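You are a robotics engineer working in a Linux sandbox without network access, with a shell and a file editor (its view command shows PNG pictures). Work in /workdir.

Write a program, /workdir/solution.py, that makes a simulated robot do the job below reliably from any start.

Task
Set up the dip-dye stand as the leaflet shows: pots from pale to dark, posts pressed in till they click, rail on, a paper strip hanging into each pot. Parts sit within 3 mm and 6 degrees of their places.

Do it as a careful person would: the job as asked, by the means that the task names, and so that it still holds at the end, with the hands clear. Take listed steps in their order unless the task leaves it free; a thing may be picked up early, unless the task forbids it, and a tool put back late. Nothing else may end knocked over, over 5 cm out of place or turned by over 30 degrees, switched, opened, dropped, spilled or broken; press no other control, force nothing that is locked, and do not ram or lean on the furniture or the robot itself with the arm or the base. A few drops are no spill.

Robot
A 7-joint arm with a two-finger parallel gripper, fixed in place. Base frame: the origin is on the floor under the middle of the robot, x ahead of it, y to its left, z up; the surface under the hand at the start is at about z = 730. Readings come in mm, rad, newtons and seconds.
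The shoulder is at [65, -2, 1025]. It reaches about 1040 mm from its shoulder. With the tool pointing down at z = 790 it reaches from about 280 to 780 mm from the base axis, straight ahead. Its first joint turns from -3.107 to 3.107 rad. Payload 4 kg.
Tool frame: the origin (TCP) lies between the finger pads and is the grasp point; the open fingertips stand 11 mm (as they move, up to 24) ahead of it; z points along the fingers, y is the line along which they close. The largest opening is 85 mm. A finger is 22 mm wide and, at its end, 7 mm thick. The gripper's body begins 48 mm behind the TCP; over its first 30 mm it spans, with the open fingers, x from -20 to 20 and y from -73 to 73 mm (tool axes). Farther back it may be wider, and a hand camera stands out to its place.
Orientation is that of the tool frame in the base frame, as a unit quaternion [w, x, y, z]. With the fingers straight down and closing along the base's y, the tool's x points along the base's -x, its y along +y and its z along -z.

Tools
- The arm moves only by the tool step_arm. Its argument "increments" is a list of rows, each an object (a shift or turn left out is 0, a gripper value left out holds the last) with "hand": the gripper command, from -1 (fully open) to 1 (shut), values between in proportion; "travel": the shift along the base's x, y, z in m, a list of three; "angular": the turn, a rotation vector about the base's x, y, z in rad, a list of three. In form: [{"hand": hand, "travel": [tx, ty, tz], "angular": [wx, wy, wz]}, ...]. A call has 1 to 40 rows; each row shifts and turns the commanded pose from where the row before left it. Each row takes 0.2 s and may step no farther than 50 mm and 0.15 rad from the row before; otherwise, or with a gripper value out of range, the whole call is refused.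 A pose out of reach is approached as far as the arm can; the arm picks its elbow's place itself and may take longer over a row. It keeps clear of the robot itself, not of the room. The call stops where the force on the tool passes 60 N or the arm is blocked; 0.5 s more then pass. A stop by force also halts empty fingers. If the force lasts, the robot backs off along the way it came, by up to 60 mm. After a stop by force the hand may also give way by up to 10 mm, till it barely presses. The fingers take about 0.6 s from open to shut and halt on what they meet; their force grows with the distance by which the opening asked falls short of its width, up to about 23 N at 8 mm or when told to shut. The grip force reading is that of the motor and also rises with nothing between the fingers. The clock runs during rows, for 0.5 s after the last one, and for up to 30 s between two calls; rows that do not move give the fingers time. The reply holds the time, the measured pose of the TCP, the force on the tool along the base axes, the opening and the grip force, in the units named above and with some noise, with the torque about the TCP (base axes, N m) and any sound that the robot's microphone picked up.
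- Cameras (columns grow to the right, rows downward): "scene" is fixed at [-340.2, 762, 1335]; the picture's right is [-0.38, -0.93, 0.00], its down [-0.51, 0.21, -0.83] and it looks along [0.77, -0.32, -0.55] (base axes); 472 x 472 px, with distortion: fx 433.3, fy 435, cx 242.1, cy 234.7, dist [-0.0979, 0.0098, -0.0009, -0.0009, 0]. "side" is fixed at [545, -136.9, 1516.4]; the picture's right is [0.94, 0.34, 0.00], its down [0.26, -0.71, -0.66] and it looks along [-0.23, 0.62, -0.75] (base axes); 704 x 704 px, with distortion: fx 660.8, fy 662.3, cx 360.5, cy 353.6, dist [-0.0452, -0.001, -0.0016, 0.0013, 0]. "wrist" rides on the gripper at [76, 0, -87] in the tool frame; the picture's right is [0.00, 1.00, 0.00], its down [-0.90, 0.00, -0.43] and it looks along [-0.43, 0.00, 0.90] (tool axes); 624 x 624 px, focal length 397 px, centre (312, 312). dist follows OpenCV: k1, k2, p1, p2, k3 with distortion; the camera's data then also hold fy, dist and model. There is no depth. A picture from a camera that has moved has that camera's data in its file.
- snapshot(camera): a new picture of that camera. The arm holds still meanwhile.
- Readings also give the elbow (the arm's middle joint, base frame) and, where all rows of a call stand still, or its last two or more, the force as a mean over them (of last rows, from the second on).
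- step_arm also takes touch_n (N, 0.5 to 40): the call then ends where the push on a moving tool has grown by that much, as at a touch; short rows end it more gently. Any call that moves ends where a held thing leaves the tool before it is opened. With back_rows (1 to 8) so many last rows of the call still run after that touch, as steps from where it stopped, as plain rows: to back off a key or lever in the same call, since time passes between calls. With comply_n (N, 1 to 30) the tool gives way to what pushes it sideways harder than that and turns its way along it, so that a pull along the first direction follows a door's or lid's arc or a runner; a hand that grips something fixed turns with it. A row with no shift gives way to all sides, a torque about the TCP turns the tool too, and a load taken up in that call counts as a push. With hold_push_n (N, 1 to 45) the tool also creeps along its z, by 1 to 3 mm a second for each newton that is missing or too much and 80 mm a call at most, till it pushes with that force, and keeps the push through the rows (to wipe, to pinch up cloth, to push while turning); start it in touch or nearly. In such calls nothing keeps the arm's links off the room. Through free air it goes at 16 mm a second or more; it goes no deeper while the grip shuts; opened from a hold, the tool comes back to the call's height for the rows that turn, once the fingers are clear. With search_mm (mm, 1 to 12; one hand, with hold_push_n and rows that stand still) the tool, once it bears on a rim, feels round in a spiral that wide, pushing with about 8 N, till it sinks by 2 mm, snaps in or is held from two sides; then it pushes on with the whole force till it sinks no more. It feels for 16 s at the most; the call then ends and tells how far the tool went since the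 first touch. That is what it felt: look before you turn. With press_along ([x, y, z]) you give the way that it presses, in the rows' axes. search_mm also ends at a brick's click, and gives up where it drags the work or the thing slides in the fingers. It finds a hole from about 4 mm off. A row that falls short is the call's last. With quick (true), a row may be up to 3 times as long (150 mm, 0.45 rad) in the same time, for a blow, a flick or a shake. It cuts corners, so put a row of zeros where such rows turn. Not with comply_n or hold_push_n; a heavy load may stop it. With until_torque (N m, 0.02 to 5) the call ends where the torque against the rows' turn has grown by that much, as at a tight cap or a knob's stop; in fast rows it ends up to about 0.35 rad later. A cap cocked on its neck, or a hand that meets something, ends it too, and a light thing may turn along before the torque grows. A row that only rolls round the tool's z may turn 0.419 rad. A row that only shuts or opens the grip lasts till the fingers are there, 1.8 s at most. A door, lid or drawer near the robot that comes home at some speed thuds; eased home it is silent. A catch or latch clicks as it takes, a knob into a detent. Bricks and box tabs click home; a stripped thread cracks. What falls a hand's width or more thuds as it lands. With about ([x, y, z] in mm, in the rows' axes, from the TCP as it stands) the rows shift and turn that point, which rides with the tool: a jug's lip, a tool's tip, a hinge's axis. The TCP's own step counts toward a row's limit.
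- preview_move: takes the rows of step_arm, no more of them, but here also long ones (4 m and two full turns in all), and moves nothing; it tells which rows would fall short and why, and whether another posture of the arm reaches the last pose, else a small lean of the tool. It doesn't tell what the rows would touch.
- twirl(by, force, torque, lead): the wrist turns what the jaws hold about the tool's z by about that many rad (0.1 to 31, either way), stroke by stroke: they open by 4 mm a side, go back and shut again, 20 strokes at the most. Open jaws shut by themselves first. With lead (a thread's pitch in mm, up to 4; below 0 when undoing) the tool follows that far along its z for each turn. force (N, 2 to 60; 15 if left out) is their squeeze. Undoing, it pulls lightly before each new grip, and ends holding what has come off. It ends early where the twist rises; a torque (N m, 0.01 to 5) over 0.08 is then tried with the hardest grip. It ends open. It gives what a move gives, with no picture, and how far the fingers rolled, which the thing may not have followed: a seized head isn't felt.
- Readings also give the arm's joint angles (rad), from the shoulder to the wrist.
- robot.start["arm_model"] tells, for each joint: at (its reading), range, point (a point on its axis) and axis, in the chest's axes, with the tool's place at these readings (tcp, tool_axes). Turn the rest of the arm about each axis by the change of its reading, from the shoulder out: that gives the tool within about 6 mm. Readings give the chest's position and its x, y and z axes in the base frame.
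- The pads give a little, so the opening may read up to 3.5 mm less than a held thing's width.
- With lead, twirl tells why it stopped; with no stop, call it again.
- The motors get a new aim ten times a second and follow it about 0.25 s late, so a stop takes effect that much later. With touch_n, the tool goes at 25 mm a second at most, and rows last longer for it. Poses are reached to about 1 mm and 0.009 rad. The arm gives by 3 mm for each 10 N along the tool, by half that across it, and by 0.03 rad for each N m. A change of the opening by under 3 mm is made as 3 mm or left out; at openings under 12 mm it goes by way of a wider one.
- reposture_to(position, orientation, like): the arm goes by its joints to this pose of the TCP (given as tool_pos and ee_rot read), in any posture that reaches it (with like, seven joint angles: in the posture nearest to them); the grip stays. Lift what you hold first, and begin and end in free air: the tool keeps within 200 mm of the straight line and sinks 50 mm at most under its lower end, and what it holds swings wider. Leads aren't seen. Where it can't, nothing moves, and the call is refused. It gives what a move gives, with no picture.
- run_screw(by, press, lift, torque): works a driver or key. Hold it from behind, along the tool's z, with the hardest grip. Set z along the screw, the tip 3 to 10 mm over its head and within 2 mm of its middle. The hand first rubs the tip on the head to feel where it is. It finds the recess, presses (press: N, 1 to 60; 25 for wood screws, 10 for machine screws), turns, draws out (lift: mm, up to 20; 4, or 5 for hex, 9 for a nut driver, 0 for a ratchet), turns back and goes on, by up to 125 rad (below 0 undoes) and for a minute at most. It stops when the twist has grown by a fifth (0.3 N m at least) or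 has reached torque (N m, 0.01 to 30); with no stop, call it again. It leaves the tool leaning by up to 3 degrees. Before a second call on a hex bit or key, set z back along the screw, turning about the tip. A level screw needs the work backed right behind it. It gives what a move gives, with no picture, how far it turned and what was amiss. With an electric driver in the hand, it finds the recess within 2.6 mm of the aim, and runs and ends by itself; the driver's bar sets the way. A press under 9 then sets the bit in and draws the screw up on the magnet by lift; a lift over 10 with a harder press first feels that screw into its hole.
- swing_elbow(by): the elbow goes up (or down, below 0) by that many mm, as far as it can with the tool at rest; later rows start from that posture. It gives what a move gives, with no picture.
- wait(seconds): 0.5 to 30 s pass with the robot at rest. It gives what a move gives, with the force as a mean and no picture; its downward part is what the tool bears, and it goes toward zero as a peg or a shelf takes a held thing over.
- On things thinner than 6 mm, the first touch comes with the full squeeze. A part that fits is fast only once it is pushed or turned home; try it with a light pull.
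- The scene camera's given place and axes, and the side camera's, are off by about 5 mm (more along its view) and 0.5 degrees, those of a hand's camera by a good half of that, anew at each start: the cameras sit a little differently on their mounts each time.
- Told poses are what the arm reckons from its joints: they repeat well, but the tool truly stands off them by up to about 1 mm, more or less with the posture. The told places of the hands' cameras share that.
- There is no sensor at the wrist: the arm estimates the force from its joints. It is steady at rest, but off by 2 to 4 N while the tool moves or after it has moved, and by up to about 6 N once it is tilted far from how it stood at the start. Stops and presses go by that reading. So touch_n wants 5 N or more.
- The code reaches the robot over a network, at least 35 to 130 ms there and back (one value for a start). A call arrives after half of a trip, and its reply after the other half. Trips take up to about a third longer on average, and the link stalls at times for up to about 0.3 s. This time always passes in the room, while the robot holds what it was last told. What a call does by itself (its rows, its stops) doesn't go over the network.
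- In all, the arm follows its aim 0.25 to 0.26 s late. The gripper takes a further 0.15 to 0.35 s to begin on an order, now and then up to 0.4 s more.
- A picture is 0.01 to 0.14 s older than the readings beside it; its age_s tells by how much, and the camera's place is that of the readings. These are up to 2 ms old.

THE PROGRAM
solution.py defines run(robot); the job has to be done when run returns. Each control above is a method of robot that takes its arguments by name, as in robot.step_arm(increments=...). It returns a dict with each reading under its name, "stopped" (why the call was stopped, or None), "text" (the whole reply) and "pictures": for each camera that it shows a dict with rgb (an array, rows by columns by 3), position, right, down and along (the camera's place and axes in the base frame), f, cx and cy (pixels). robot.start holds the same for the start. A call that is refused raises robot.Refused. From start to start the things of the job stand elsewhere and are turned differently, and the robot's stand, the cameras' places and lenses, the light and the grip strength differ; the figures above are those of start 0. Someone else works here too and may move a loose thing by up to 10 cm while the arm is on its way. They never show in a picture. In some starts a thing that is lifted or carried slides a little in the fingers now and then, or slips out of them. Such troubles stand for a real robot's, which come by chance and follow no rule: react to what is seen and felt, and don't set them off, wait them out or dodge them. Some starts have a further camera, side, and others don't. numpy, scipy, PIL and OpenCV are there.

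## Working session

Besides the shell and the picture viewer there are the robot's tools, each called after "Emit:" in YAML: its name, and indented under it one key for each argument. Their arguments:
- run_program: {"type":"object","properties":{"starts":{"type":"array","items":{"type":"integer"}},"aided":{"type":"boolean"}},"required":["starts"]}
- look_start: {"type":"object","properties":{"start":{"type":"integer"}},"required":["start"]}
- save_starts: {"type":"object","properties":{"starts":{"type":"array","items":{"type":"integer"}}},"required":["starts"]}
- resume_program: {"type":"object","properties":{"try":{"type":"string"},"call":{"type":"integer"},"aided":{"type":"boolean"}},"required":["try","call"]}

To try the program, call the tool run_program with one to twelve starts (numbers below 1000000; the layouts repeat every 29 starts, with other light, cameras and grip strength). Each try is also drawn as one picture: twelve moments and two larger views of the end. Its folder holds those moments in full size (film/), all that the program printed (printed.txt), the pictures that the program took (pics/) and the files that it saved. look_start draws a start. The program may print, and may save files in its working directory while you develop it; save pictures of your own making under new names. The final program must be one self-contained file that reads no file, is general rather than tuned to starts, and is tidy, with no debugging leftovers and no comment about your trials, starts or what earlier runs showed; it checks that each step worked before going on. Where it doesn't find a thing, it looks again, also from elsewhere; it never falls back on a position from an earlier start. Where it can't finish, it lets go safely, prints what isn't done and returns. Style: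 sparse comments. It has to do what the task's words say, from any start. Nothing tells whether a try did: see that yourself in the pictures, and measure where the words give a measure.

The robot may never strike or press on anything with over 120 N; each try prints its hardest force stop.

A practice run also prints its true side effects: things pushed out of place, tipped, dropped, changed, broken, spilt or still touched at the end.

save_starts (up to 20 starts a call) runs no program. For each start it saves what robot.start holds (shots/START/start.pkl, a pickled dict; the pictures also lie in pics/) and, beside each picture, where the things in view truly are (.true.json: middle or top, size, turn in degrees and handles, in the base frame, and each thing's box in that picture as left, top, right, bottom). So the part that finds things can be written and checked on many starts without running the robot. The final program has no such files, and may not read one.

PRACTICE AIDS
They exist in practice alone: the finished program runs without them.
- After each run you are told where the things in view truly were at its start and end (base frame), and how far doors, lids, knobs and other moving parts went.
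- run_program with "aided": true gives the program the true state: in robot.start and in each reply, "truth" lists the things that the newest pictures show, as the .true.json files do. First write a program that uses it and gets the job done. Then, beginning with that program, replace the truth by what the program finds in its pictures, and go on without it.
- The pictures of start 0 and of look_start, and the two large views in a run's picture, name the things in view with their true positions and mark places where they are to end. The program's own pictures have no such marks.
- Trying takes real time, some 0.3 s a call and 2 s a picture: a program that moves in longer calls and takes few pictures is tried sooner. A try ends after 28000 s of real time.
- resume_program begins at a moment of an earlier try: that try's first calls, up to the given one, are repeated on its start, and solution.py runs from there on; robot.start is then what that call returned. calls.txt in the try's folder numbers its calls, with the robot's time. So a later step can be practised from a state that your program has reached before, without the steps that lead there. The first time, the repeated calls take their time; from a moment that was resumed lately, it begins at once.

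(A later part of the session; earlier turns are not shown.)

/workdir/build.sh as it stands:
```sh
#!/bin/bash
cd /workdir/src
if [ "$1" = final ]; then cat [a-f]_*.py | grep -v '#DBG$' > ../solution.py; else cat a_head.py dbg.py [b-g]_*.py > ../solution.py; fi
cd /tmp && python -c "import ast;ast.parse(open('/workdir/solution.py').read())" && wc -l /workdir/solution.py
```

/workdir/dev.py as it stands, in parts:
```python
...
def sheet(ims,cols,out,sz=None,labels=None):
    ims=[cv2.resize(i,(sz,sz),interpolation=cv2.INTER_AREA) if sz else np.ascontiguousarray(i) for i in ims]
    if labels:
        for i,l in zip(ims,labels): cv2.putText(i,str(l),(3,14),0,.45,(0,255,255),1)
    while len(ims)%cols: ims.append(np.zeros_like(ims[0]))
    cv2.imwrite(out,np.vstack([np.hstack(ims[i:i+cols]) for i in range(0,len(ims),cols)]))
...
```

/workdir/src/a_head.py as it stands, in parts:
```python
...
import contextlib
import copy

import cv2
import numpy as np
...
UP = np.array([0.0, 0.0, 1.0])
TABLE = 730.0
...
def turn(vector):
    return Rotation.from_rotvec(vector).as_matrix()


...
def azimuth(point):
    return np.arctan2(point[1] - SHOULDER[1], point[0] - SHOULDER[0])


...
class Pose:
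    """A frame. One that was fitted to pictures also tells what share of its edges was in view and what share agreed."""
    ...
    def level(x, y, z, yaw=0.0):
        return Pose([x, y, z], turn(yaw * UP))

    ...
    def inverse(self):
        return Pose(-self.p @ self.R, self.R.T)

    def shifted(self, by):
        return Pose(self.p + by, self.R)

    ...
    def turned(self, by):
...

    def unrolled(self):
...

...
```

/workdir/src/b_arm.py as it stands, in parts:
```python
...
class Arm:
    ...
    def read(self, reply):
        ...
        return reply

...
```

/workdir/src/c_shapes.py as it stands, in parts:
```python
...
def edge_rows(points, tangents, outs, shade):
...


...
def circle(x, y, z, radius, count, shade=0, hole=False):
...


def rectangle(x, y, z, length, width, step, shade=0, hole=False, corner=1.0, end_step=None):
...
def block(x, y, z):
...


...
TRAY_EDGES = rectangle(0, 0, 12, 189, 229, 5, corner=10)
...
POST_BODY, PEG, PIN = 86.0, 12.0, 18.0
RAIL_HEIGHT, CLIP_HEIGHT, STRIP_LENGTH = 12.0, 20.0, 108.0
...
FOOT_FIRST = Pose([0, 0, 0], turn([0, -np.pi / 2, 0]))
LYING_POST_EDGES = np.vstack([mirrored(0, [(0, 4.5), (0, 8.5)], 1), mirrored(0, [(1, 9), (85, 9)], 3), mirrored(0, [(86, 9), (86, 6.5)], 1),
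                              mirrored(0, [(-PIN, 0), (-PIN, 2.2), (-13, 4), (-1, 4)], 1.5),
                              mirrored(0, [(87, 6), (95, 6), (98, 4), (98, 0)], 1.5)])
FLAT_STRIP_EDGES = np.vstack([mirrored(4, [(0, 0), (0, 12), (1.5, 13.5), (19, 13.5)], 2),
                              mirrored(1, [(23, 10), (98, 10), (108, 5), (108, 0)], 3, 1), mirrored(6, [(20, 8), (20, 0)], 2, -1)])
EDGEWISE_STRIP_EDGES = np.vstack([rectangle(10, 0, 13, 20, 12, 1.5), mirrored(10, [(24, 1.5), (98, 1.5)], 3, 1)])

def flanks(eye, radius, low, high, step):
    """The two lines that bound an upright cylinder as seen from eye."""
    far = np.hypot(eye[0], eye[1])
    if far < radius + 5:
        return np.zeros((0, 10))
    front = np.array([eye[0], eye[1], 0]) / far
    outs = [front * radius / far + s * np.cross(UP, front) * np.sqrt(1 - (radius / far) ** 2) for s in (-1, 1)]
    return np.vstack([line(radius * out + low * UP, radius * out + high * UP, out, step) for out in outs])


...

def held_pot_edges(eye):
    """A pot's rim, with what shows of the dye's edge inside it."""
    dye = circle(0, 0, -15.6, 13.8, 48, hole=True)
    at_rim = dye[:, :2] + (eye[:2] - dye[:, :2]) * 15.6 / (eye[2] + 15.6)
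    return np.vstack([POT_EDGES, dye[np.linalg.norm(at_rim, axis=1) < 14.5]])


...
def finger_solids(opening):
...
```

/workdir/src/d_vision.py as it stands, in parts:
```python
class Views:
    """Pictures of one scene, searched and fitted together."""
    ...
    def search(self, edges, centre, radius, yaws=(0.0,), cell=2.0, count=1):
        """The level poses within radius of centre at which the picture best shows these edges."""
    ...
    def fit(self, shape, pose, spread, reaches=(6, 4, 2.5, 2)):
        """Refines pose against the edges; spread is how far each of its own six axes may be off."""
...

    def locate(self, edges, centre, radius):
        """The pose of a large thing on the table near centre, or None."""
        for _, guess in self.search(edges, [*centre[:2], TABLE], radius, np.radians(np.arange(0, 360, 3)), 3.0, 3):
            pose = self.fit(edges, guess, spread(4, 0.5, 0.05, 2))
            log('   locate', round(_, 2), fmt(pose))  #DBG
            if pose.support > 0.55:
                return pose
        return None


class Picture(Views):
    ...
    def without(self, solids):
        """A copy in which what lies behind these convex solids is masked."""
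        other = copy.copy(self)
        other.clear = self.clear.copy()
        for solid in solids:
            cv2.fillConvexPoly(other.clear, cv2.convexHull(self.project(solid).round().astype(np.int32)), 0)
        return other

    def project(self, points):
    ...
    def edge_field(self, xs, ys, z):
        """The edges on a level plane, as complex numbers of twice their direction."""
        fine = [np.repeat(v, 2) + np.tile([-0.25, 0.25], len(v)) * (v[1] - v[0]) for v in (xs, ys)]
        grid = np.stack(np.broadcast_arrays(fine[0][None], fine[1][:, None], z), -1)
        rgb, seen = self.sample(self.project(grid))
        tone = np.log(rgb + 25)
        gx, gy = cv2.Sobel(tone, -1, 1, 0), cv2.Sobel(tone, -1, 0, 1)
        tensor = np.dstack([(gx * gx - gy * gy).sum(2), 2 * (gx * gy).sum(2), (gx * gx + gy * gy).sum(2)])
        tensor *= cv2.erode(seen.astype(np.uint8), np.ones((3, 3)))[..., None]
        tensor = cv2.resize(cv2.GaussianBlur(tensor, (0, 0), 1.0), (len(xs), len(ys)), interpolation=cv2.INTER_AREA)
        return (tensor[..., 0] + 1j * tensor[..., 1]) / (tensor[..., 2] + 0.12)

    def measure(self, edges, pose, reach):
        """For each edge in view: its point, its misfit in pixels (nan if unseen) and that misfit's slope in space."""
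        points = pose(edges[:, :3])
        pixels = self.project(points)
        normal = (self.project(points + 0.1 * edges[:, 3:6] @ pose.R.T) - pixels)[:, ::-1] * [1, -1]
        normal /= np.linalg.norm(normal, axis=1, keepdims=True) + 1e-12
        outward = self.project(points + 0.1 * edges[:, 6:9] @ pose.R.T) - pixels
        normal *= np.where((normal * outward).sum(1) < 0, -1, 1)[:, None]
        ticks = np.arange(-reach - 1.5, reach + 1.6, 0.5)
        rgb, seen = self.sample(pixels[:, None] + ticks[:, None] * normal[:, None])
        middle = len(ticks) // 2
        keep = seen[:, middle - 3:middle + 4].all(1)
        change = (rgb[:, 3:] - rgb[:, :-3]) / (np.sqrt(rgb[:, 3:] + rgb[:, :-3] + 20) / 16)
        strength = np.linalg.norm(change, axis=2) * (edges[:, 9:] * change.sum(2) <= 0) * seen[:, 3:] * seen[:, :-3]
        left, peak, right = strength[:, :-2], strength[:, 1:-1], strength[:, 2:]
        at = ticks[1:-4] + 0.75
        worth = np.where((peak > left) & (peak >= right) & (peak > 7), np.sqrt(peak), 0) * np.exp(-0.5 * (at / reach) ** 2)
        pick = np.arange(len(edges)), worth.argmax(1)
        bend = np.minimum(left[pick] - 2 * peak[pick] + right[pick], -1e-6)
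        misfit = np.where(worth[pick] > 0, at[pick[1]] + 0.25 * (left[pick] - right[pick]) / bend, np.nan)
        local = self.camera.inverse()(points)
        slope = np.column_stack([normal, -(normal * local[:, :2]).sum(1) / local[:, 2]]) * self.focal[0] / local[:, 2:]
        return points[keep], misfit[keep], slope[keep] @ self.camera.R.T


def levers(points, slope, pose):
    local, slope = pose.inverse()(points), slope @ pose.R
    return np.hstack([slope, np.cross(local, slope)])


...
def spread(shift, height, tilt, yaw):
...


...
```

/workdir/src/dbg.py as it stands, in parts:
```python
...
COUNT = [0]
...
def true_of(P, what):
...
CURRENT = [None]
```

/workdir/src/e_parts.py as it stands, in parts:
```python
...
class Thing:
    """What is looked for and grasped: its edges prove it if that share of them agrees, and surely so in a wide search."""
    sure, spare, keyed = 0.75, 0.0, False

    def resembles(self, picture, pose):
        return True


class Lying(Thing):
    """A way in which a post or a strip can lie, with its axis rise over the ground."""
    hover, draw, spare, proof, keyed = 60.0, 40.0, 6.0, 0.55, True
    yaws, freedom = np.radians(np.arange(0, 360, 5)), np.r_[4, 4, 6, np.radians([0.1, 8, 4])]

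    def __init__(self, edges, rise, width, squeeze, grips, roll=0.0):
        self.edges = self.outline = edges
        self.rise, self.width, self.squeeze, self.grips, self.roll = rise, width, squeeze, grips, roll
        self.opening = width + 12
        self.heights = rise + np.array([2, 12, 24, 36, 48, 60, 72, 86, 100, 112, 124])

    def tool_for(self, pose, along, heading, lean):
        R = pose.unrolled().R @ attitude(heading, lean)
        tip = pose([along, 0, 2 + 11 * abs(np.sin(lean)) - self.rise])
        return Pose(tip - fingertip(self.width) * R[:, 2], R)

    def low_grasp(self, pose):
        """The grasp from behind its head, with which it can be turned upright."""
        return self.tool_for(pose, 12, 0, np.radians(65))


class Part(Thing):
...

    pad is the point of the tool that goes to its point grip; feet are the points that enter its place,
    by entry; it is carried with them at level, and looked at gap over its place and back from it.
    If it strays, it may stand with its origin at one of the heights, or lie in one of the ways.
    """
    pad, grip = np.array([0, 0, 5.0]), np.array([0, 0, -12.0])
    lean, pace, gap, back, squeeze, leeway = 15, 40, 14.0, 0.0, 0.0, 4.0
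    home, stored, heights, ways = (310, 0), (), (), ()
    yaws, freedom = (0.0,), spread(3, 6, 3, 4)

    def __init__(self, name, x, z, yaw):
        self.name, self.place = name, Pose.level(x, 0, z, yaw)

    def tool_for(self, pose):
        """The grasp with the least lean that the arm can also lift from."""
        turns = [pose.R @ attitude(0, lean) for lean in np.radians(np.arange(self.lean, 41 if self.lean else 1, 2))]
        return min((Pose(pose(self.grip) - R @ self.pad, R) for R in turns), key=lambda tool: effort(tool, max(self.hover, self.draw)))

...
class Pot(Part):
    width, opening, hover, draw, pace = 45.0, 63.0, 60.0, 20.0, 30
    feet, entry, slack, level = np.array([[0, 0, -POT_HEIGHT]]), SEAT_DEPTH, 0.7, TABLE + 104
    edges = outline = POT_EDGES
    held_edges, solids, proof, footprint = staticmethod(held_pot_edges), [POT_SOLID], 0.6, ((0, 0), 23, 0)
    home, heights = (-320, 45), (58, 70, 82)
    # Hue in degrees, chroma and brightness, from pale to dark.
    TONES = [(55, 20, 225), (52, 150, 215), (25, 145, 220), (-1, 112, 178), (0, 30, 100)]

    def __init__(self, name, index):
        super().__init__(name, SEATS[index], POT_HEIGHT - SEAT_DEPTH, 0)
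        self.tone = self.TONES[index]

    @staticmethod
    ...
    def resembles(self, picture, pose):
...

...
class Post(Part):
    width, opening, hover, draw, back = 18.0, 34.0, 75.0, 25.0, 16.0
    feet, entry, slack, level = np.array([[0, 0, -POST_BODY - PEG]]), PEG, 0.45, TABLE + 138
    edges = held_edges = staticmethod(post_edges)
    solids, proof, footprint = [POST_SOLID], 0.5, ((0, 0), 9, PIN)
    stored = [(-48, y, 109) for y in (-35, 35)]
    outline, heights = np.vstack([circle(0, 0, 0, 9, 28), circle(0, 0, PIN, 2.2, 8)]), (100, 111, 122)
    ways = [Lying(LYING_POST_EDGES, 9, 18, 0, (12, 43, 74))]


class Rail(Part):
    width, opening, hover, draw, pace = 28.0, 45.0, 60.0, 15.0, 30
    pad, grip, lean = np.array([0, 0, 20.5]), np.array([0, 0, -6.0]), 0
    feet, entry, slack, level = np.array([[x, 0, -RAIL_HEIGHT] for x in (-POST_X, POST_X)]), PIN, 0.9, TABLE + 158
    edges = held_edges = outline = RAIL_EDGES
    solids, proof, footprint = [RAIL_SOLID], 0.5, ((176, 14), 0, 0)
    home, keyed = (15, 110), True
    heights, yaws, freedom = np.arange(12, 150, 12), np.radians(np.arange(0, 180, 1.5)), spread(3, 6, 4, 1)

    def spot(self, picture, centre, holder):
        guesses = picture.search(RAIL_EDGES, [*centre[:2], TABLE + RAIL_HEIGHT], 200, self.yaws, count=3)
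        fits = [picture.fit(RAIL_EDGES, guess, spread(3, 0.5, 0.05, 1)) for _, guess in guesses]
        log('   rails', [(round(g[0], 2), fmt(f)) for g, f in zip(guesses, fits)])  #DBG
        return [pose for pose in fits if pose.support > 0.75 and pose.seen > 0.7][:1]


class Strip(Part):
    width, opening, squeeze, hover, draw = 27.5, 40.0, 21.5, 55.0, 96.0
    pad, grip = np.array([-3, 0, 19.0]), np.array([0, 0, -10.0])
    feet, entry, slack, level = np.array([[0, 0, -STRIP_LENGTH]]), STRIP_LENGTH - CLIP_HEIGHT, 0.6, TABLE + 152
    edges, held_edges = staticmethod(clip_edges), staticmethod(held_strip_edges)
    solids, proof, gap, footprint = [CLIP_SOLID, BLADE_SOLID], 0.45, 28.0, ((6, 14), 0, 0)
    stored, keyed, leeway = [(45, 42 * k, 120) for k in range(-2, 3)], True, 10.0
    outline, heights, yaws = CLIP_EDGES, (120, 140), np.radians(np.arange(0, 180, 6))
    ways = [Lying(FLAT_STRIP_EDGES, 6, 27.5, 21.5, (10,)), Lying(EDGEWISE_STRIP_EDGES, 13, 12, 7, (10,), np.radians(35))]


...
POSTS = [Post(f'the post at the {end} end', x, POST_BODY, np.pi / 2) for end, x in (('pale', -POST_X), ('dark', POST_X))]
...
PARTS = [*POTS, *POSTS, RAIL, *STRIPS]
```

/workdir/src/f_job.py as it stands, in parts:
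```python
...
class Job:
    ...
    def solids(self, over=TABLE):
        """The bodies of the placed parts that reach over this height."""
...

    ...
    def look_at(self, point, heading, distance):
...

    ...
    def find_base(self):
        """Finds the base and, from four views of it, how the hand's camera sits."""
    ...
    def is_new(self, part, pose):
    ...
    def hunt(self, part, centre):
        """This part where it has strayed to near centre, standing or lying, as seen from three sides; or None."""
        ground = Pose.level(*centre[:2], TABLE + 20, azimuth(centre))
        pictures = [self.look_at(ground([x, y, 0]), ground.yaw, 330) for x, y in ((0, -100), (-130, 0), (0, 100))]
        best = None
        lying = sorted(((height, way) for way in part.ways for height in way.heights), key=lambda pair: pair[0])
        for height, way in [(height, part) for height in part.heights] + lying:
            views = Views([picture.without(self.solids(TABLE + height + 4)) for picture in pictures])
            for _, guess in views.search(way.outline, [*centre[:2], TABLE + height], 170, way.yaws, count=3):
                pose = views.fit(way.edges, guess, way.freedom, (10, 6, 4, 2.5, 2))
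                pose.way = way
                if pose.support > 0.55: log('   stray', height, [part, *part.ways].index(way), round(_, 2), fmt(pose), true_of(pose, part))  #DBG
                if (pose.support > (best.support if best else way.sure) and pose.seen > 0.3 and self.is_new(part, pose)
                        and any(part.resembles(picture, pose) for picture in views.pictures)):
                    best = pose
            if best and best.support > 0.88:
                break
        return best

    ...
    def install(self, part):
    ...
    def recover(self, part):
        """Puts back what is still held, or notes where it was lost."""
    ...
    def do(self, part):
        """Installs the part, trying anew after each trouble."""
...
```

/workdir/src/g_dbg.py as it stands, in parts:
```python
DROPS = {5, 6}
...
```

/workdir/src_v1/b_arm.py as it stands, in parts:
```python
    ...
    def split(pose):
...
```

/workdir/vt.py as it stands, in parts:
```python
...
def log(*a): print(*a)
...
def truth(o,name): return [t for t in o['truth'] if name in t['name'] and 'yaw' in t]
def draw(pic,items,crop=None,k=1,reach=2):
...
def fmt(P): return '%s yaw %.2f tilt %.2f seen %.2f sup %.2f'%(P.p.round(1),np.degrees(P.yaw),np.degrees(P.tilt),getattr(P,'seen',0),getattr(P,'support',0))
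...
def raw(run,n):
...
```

View /workdir/pics/a.png

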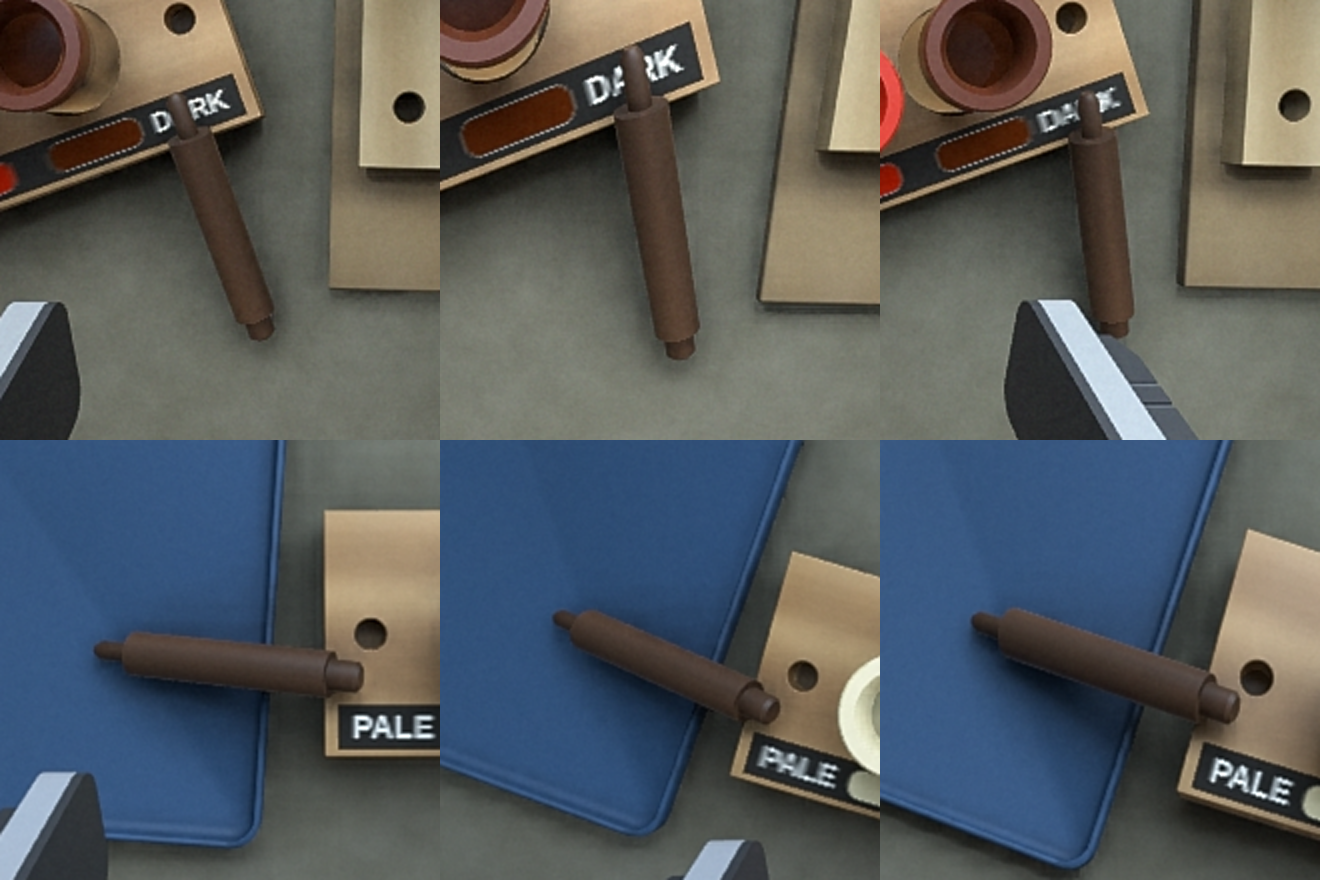

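```bash
cd /workdir; python - <<'E'
def edit(path,*pairs):
    f=open(path).read()
    for a,b in pairs:
        if isinstance(a,tuple): a=f[f.index(a[0]):f.index(a[1],f.index(a[0]))]
        assert a in f,a
        f=f.replace(a,b)
    open(path,'w').write(f)
open('ed.py','w').write('''def edit(path,*pairs):
    path='/workdir/src/'+path
    f=open(path).read()
    for a,b in pairs:
        if isinstance(a,tuple): i=f.index(a[0]); a=f[i:f.index(a[1],i)] if a[1] else f[i:]
        assert a in f,a
        f=f.replace(a,b)
    open(path,'w').write(f)
''')
from ed import edit
edit('c_shapes.py',(("LYING_POST_EDGES =","FLAT_STRIP_EDGES ="),""),
("def held_pot_edges(eye):",'''def lying_post_edges(eye):
    eye = FOOT_FIRST.inverse()(eye)
    edges = [flanks(eye, 9, 1 - POST_BODY, -1, 3.5), flanks(eye, 4, 2, PIN - 5, 2), flanks(eye, 6, 2 - POST_BODY - PEG, -POST_BODY - 3, 2)]
    for radius, z, end in ((2.2, PIN, 1), (8.8, 0, 1), (8.8, -POST_BODY, -1), (5.3, -POST_BODY - PEG, -1)):
        rim = circle(0, 0, z, radius, 16)
        rim = rim[(rim[:, 6:9] @ eye > 0) != (end * (eye[2] - z) > 0)]
        rim[:, 6:9] += end * UP
        edges.append(rim)
    edges = np.vstack(edges)
    return np.column_stack([FOOT_FIRST(edges[:, i:i + 3]) for i in (0, 3, 6)] + [edges[:, 9]])


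def held_pot_edges(eye):'''))
edit('d_vision.py',
(("        tone = np.log(rgb + 25)","    def measure"),'''        return edge_directions(rgb, seen, 1.0, (len(xs), len(ys)))

    @functools.cached_property
    def field(self):
        directions = edge_directions(self.rgb, self.clear, 1.5, self.clear.shape[::-1])
        return np.dstack([directions.real, directions.imag])

    def agreement(self, points, tangents):
        """For each row of points, how well the picture's edges run along the tangents there."""
        pixels = self.project(points)
        along = (self.project(points + tangents) - pixels) @ [1, 1j]
        found = cv2.remap(self.field, pixels.astype(np.float32), None, cv2.INTER_LINEAR) @ [1, 1j]
        return -(found * np.exp(-2j * np.angle(along))).real.mean(1)

'''),
('''        """The edges on a level plane, as complex numbers of twice their direction."""''','''        """The edges as they would lie on a level plane."""'''),
("def levers(",'''def edge_directions(rgb, seen, blur, size):
    """A picture's edges as complex numbers of twice their direction."""
    tone = np.log(rgb + 25)
    gx, gy = cv2.Sobel(tone, -1, 1, 0), cv2.Sobel(tone, -1, 0, 1)
    tensor = np.dstack([(gx * gx - gy * gy).sum(2), 2 * (gx * gy).sum(2), (gx * gx + gy * gy).sum(2)])
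    tensor *= cv2.erode(seen.astype(np.uint8), np.ones((3, 3)))[..., None]
    tensor = cv2.resize(cv2.GaussianBlur(tensor, (0, 0), blur), size, interpolation=cv2.INTER_AREA)
    return (tensor[..., 0] + 1j * tensor[..., 1]) / (tensor[..., 2] + 0.12)


def levers('''),
("        other.clear = self.clear.copy()\n","        other.clear = self.clear.copy()\n        vars(other).pop('field', None)\n"),
("    def locate(self",'''    def best(self, edges, poses):
        points = np.array([pose(edges[:, :3]) for pose in poses])
        tangents = np.array([edges[:, 3:6] @ pose.R.T for pose in poses])
        return poses[np.argmax(sum(picture.agreement(points, tangents) for picture in self.pictures))]

    def strays(self, thing, centre):
        """Poses of the thing in space: what looks like it in one picture, at the depth and slope that suit all."""
        middle = np.array([thing.middle, 0, 0])
        edges = thing.outline - np.r_[middle, np.zeros(7)]
        for picture in self.pictures:
            eye = picture.camera.p
            for _, flat in picture.search(edges, centre, 170, thing.yaws, count=6):
                ray = flat.p - eye
                side = np.cross(ray, flat.R[:, 0])
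                slopes = [turn(slope * side / np.linalg.norm(side)) @ flat.R for slope in thing.slopes]
                pose = self.best(edges, [Pose(flat.p + ray * dz / ray[2], R) for dz in range(-24, 40, 4) for R in slopes])
                if thing.middle:
                    pose = self.best(edges, [pose.turned(flip).shifted(shift * pose.R[:, 0]) for flip in (0, np.pi) for shift in range(-24, 25, 2)])
                yield self.fit(thing.edges, (pose @ Pose(-middle)).unrolled(), thing.freedom)

    def locate(self'''))
edit('a_head.py',("import copy\n","import copy\nimport functools\n"))
edit('e_parts.py',
("    sure, spare, keyed = 0.75, 0.0, False\n","    sure, spare, keyed = 0.75, 0.0, False\n    middle, yaws, slopes, freedom = 0.0, (0.0,), (0.0,), spread(3, 6, 3, 4)\n"),
(("    yaws, freedom = np.radians(np.arange(0, 360, 5))","    def tool_for(self, pose, along"),'''    middle, yaws, slopes = 45.0, np.radians(np.arange(0, 360, 5)), np.radians(np.arange(-66, 67, 6))
    heights, freedom = (25, 85), np.r_[4, 4, 6, np.radians([0.1, 8, 4])]

    def __init__(self, edges, rise, width, squeeze, grips, roll=0.0):
        self.edges, self.outline = edges, edges([self.middle, 0, 1000]) if callable(edges) else edges
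        self.rise, self.width, self.squeeze, self.grips, self.roll = rise, width, squeeze, grips, roll
        self.opening = width + 12

'''),
("    yaws, freedom = (0.0,), spread(3, 6, 3, 4)\n",""),
("home, heights = (-320, 45), (58, 70, 82)","home, heights = (-320, 45), (68,)"),
("(100, 111, 122)","(111,)"),("Lying(LYING_POST_EDGES","Lying(lying_post_edges"),
("heights, yaws, freedom = np.arange(12, 150, 12), np.radians(np.arange(0, 180, 1.5)), spread(3, 6, 4, 1)","heights, yaws, slopes = range(12, 150, 22), np.radians(np.arange(0, 180, 1.5)), np.radians(np.arange(-30, 31, 1.5))"),
("(120, 140)","(125,)"))
edit('f_job.py',(("        lying = sorted(","            if best and best.support > 0.88"),'''        for way, height in [(way, height) for way in [part, *part.ways] for height in way.heights]:
            views = Views([picture.without(self.solids(TABLE + height + 4)) for picture in pictures])
            for pose in views.strays(way, [*centre[:2], TABLE + height]):
                pose.way = way
                if pose.support > 0.6: log('   stray', height, [part, *part.ways].index(way), fmt(pose), true_of(pose, part))  #DBG
                if (pose.support > (best.support if best else way.sure) and pose.seen > 0.3 and self.is_new(part, pose)
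                        and any(part.resembles(picture, pose) for picture in views.pictures)):
                    best = pose
'''))
E
cat > st.py <<'E'
from vt import *
def placed_solids(B,n,over):
    b=[(B@p.place)(s) for p in PARTS[:n] for s in p.solids]
    return [x for x in b if x[:,2].max()>over]
def pics(run,ns):
    ps=[raw(run,n) for n in ns]; out=[]
    for p in ps:
        q=p.without([p.tool(s) for s in finger_solids(p.o['width'])]); out.append(q)
    return out
def hunt(ps,part,n,centre,thr=0.55,show=True):
    B=Pose(*ps[0].o['base']); R=[]
    for i,way in enumerate([part,*part.ways]):
        for h in way.heights:
            t=time.time()
            v=Views([p.without(placed_solids(B,n,TABLE+h+4)) for p in ps])
            for pose in v.strays(way,[*centre[:2],TABLE+h]):
                pose.way=way; pose.tag=(i,h); R.append(pose)
    R.sort(key=lambda p:-p.support)
    if show:
        for p in R[:8]:
            if p.support>thr: print(p.tag,fmt(p),'mid',p([p.way.middle and 40,0,0]).round())
    return R
if __name__=='__main__':
    for run,c in (('020_start35',(410,310)),('020_start36',(290,495))):
        ps=pics(run,(35,36,37)); t=time.time(); R=hunt(ps,POSTS[0],5,c); print(time.time()-t, [(t['centre'],t['tilt']) for t in truth(ps[0].o,'post')])
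E
python st.py
```

```text
(1, 25) [318.1 372.1 758.1] yaw -28.56 tilt 2.07 seen 0.97 sup 0.60 mid [353. 353. 757.]
(1, 85) [401.4 321.2 832.3] yaw 146.79 tilt 52.86 seen 1.00 sup 0.58 mid [381. 334. 800.]
(1, 25) [365.6 346.1 764.7] yaw -30.96 tilt 7.90 seen 0.99 sup 0.56 mid [400. 326. 759.]
8.206287384033203 [([425.0, 259.0, 753.0], 72), ([565.0, 278.0, 799.0], 0)]
(1, 25) [298.7 464.9 753.5] yaw -41.41 tilt 0.53 seen 0.86 sup 0.72 mid [329. 438. 754.]
(1, 25) [299.1 465.3 756.4] yaw -41.79 tilt 1.62 seen 0.85 sup 0.69 mid [329. 439. 755.]
(1, 25) [299.1 465.2 756.4] yaw -41.79 tilt 1.63 seen 0.85 sup 0.68 mid [329. 439. 755.]
(1, 25) [299.  465.3 756.2] yaw -41.78 tilt 1.33 seen 0.85 sup 0.68 mid [329. 439. 755.]
(1, 25) [279.  511.8 767. ] yaw 134.43 tilt 18.64 seen 1.00 sup 0.66 mid [252. 539. 754.]
(1, 25) [360.  408.9 749.7] yaw 137.08 tilt 4.70 seen 0.89 sup 0.61 mid [331. 436. 753.]
(1, 25) [436.  343.3 766.3] yaw 138.55 tilt 6.60 seen 0.82 sup 0.61 mid [406. 370. 762.]
(1, 25) [402.7 371.3 747.7] yaw 138.65 tilt 0.63 seen 0.87 sup 0.59 mid [373. 398. 747.]
8.637301445007324 [([251.0, 541.0, 753.0], 106), ([665.0, 248.0, 799.0], 0)]
```

```bash
cd /workdir; python - <<'E'
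from ed import edit
edit('c_shapes.py',("def flanks(",'''def ended(edges, half, low, high):
    """These edges, with crosswise ones that speak against sides which run on beyond low and high."""
    xs = np.r_[np.arange(low - 4, low - 44, -3.5), np.arange(high + 4, high + 44, 3.5)]
    return np.vstack([edges, edge_rows(block(xs, (-half, half), (0,)), [0, 1, 0], [1, 0, 0], 0)])


def flanks('''))
edit('e_parts.py',("def __init__(self, edges, rise, width, squeeze, grips, roll=0.0):\n        self.edges, self.outline = edges, edges([self.middle, 0, 1000]) if callable(edges) else edges","def __init__(self, edges, outline, rise, width, squeeze, grips, roll=0.0):\n        self.edges, self.outline = edges, outline"),
("Lying(lying_post_edges,","Lying(lying_post_edges, ended(lying_post_edges([43, 0, 1000]), 9, 0, POST_BODY),"),
("Lying(FLAT_STRIP_EDGES,","Lying(FLAT_STRIP_EDGES, ended(FLAT_STRIP_EDGES, 10, 0, STRIP_LENGTH),"),
(" Lying(EDGEWISE_STRIP_EDGES,","\n            Lying(EDGEWISE_STRIP_EDGES, ended(EDGEWISE_STRIP_EDGES, 1.5, 0, STRIP_LENGTH),"))
E
python - <<'E'
from st import *
ims=[]
for run,c in (('020_start35',(410,310)),('020_start36',(290,495))):
    ps=pics(run,(35,36,37)); R=hunt(ps,POSTS[0],5,c)
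    t=[t for t in truth(ps[0].o,'post') if t['centre'][2]<790][0]['centre']
    P=min(R,key=lambda p:np.linalg.norm(p([40,0,0])-t)-20*p.support); print(fmt(P))
    ims+=[draw(p,[(P.way.edges,P)],(t,180),2.4) for p in ps]
sheet(ims,3,'pics/a.png')
E
```

```text
(1, 25) [445.  291.7 767. ] yaw -121.94 tilt 18.92 seen 0.94 sup 0.82 mid [425. 260. 754.]
(1, 25) [444.9 291.7 767. ] yaw -121.95 tilt 18.93 seen 0.94 sup 0.81 mid [425. 260. 754.]
(1, 25) [445.  291.7 766.9] yaw -121.96 tilt 18.91 seen 0.94 sup 0.81 mid [425. 260. 754.]
[445.  291.7 767. ] yaw -121.94 tilt 18.92 seen 0.94 sup 0.82
(1, 25) [223.8 568.3 741.6] yaw -45.78 tilt 17.53 seen 1.00 sup 0.88 mid [250. 541. 754.]
(1, 25) [342.4 426.3 754.6] yaw 138.70 tilt 1.05 seen 0.93 sup 0.59 mid [312. 453. 754.]
[223.8 568.3 741.6] yaw -45.78 tilt 17.53 seen 1.00 sup 0.88
```

View /workdir/pics/a.png

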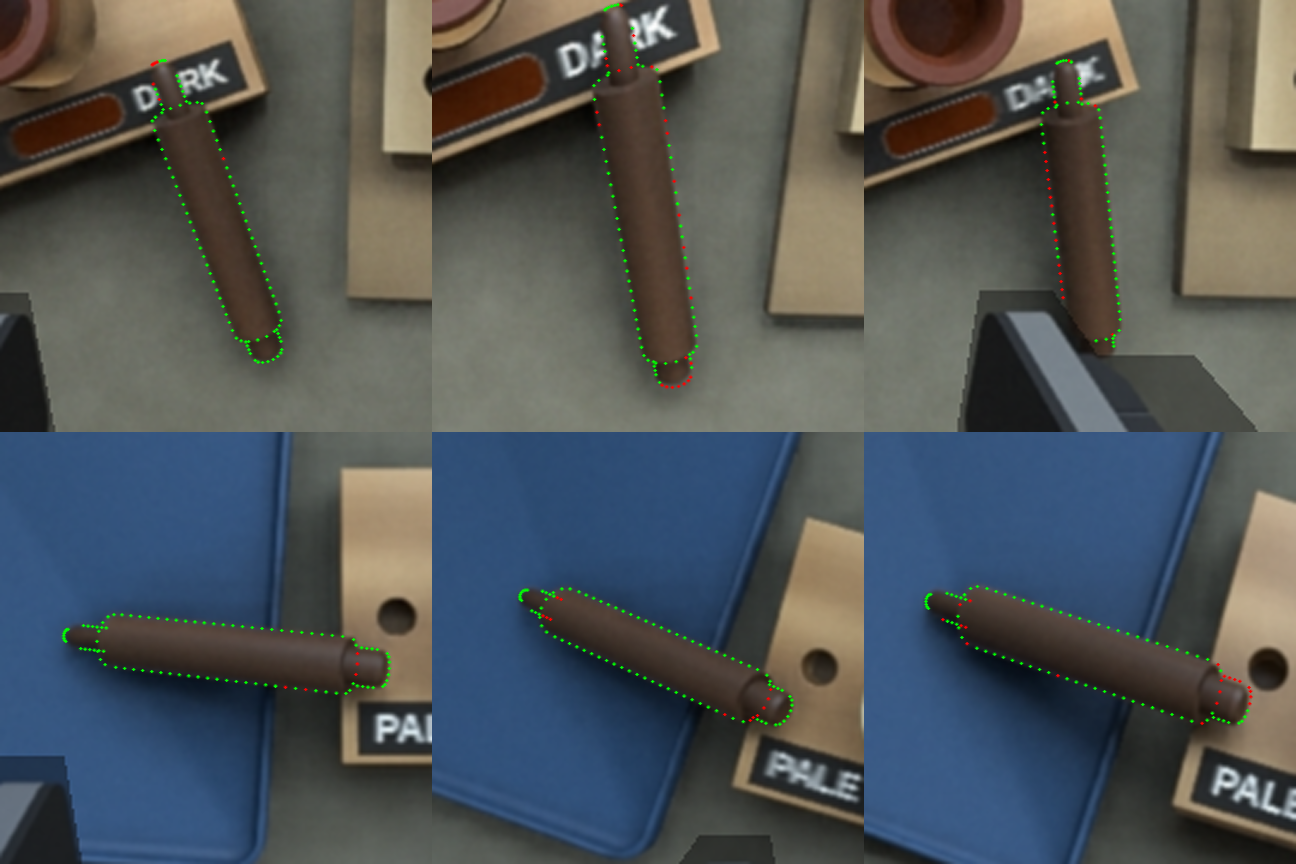

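```bash
cd /workdir; cat >> src/g_dbg.py <<'E'


COLLECT = True
def collect(robot):
    job = Job(robot)
    job.find_base()
    mode = [[0, 1, 2, 3, 4], [5, 6], [5, 6], [7], [8, 9, 10, 11, 12], [8, 9, 10, 11, 12]][int(abs(robot.start['tool_pos'][0] * 10)) % 6]
    if mode == [0, 1, 2, 3, 4]: mode = [2, 3, 4]
    print('mode', mode)
    for k, part in enumerate(list(PARTS)[:mode[-1] + 1]):
        if k not in mode:
            job.do(part); continue
        CURRENT[0] = part
        for rep in range(3 if k == 7 else 1):
            DROPS.add(k)
            try: job.install(part)
            except Trouble as t:
                job.recover(part)
                c = job.lost.pop(part, job.arm.tool).p
                ground = Pose.level(*c[:2], TABLE + 20, azimuth(c))
                for x, y in ((0, -100), (-130, 0), (0, 100)): job.look_at(ground([x, y, 0]), ground.yaw, 330)
                log('CASE', k, len(job.placed), COUNT[0] - 2, *c[:2].round(), t)
                if k == 7: job.lost[part] = ground
if COLLECT:
    def run(robot):
        try: collect(robot)
        except Trouble as t: print('ended', t)
E
sed -i 's/^DROPS = .*/DROPS = set()/' src/g_dbg.py; ./build.sh
python - <<'E'
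from st import *
fs=sorted(glob.glob('runs/020_start35/s*look_at.pkl')); n=int(fs[-1].split('/s')[-1][:3]); p=pics('020_start35',[n])[0]
T=Pose.level(114,660,730,np.radians(-48))
for w,h,z in ((189,229,12),(190,230,12),(190,230,8),(188,228,12),(186,226,12),(184,224,12),(182,222,12),(191,231,6)):
    e=rectangle(0,0,z,w,h,5,corner=10); print(w,h,z,fmt(p.fit(e,T,spread(4,.5,.05,2))))
cv2.imwrite('pics/a.png',draw(p,[(TRAY_EDGES,p.fit(TRAY_EDGES,T,spread(4,.5,.05,2)))],(T.p,340),2.5))
E
```

```text
1316 /workdir/solution.py
189 229 12 [112.6 658.6 730. ] yaw -48.05 tilt 0.00 seen 1.00 sup 0.53
190 230 12 [114.6 660.2 729.5] yaw -48.02 tilt 0.00 seen 1.00 sup 0.84
190 230 8 [113.4 660.8 729.3] yaw -48.05 tilt 0.01 seen 1.00 sup 0.72
188 228 12 [112.7 660.2 729. ] yaw -48.07 tilt 0.01 seen 1.00 sup 1.00
186 226 12 [112.5 660.  730.8] yaw -48.03 tilt 0.01 seen 1.00 sup 1.00
184 224 12 [114.3 660.2 730.3] yaw -48.04 tilt 0.00 seen 1.00 sup 0.78
182 222 12 [115.6 659.7 730.2] yaw -48.05 tilt 0.01 seen 1.00 sup 1.00
191 231 6 [113.6 661.1 729.4] yaw -48.05 tilt 0.01 seen 1.00 sup 0.72
```

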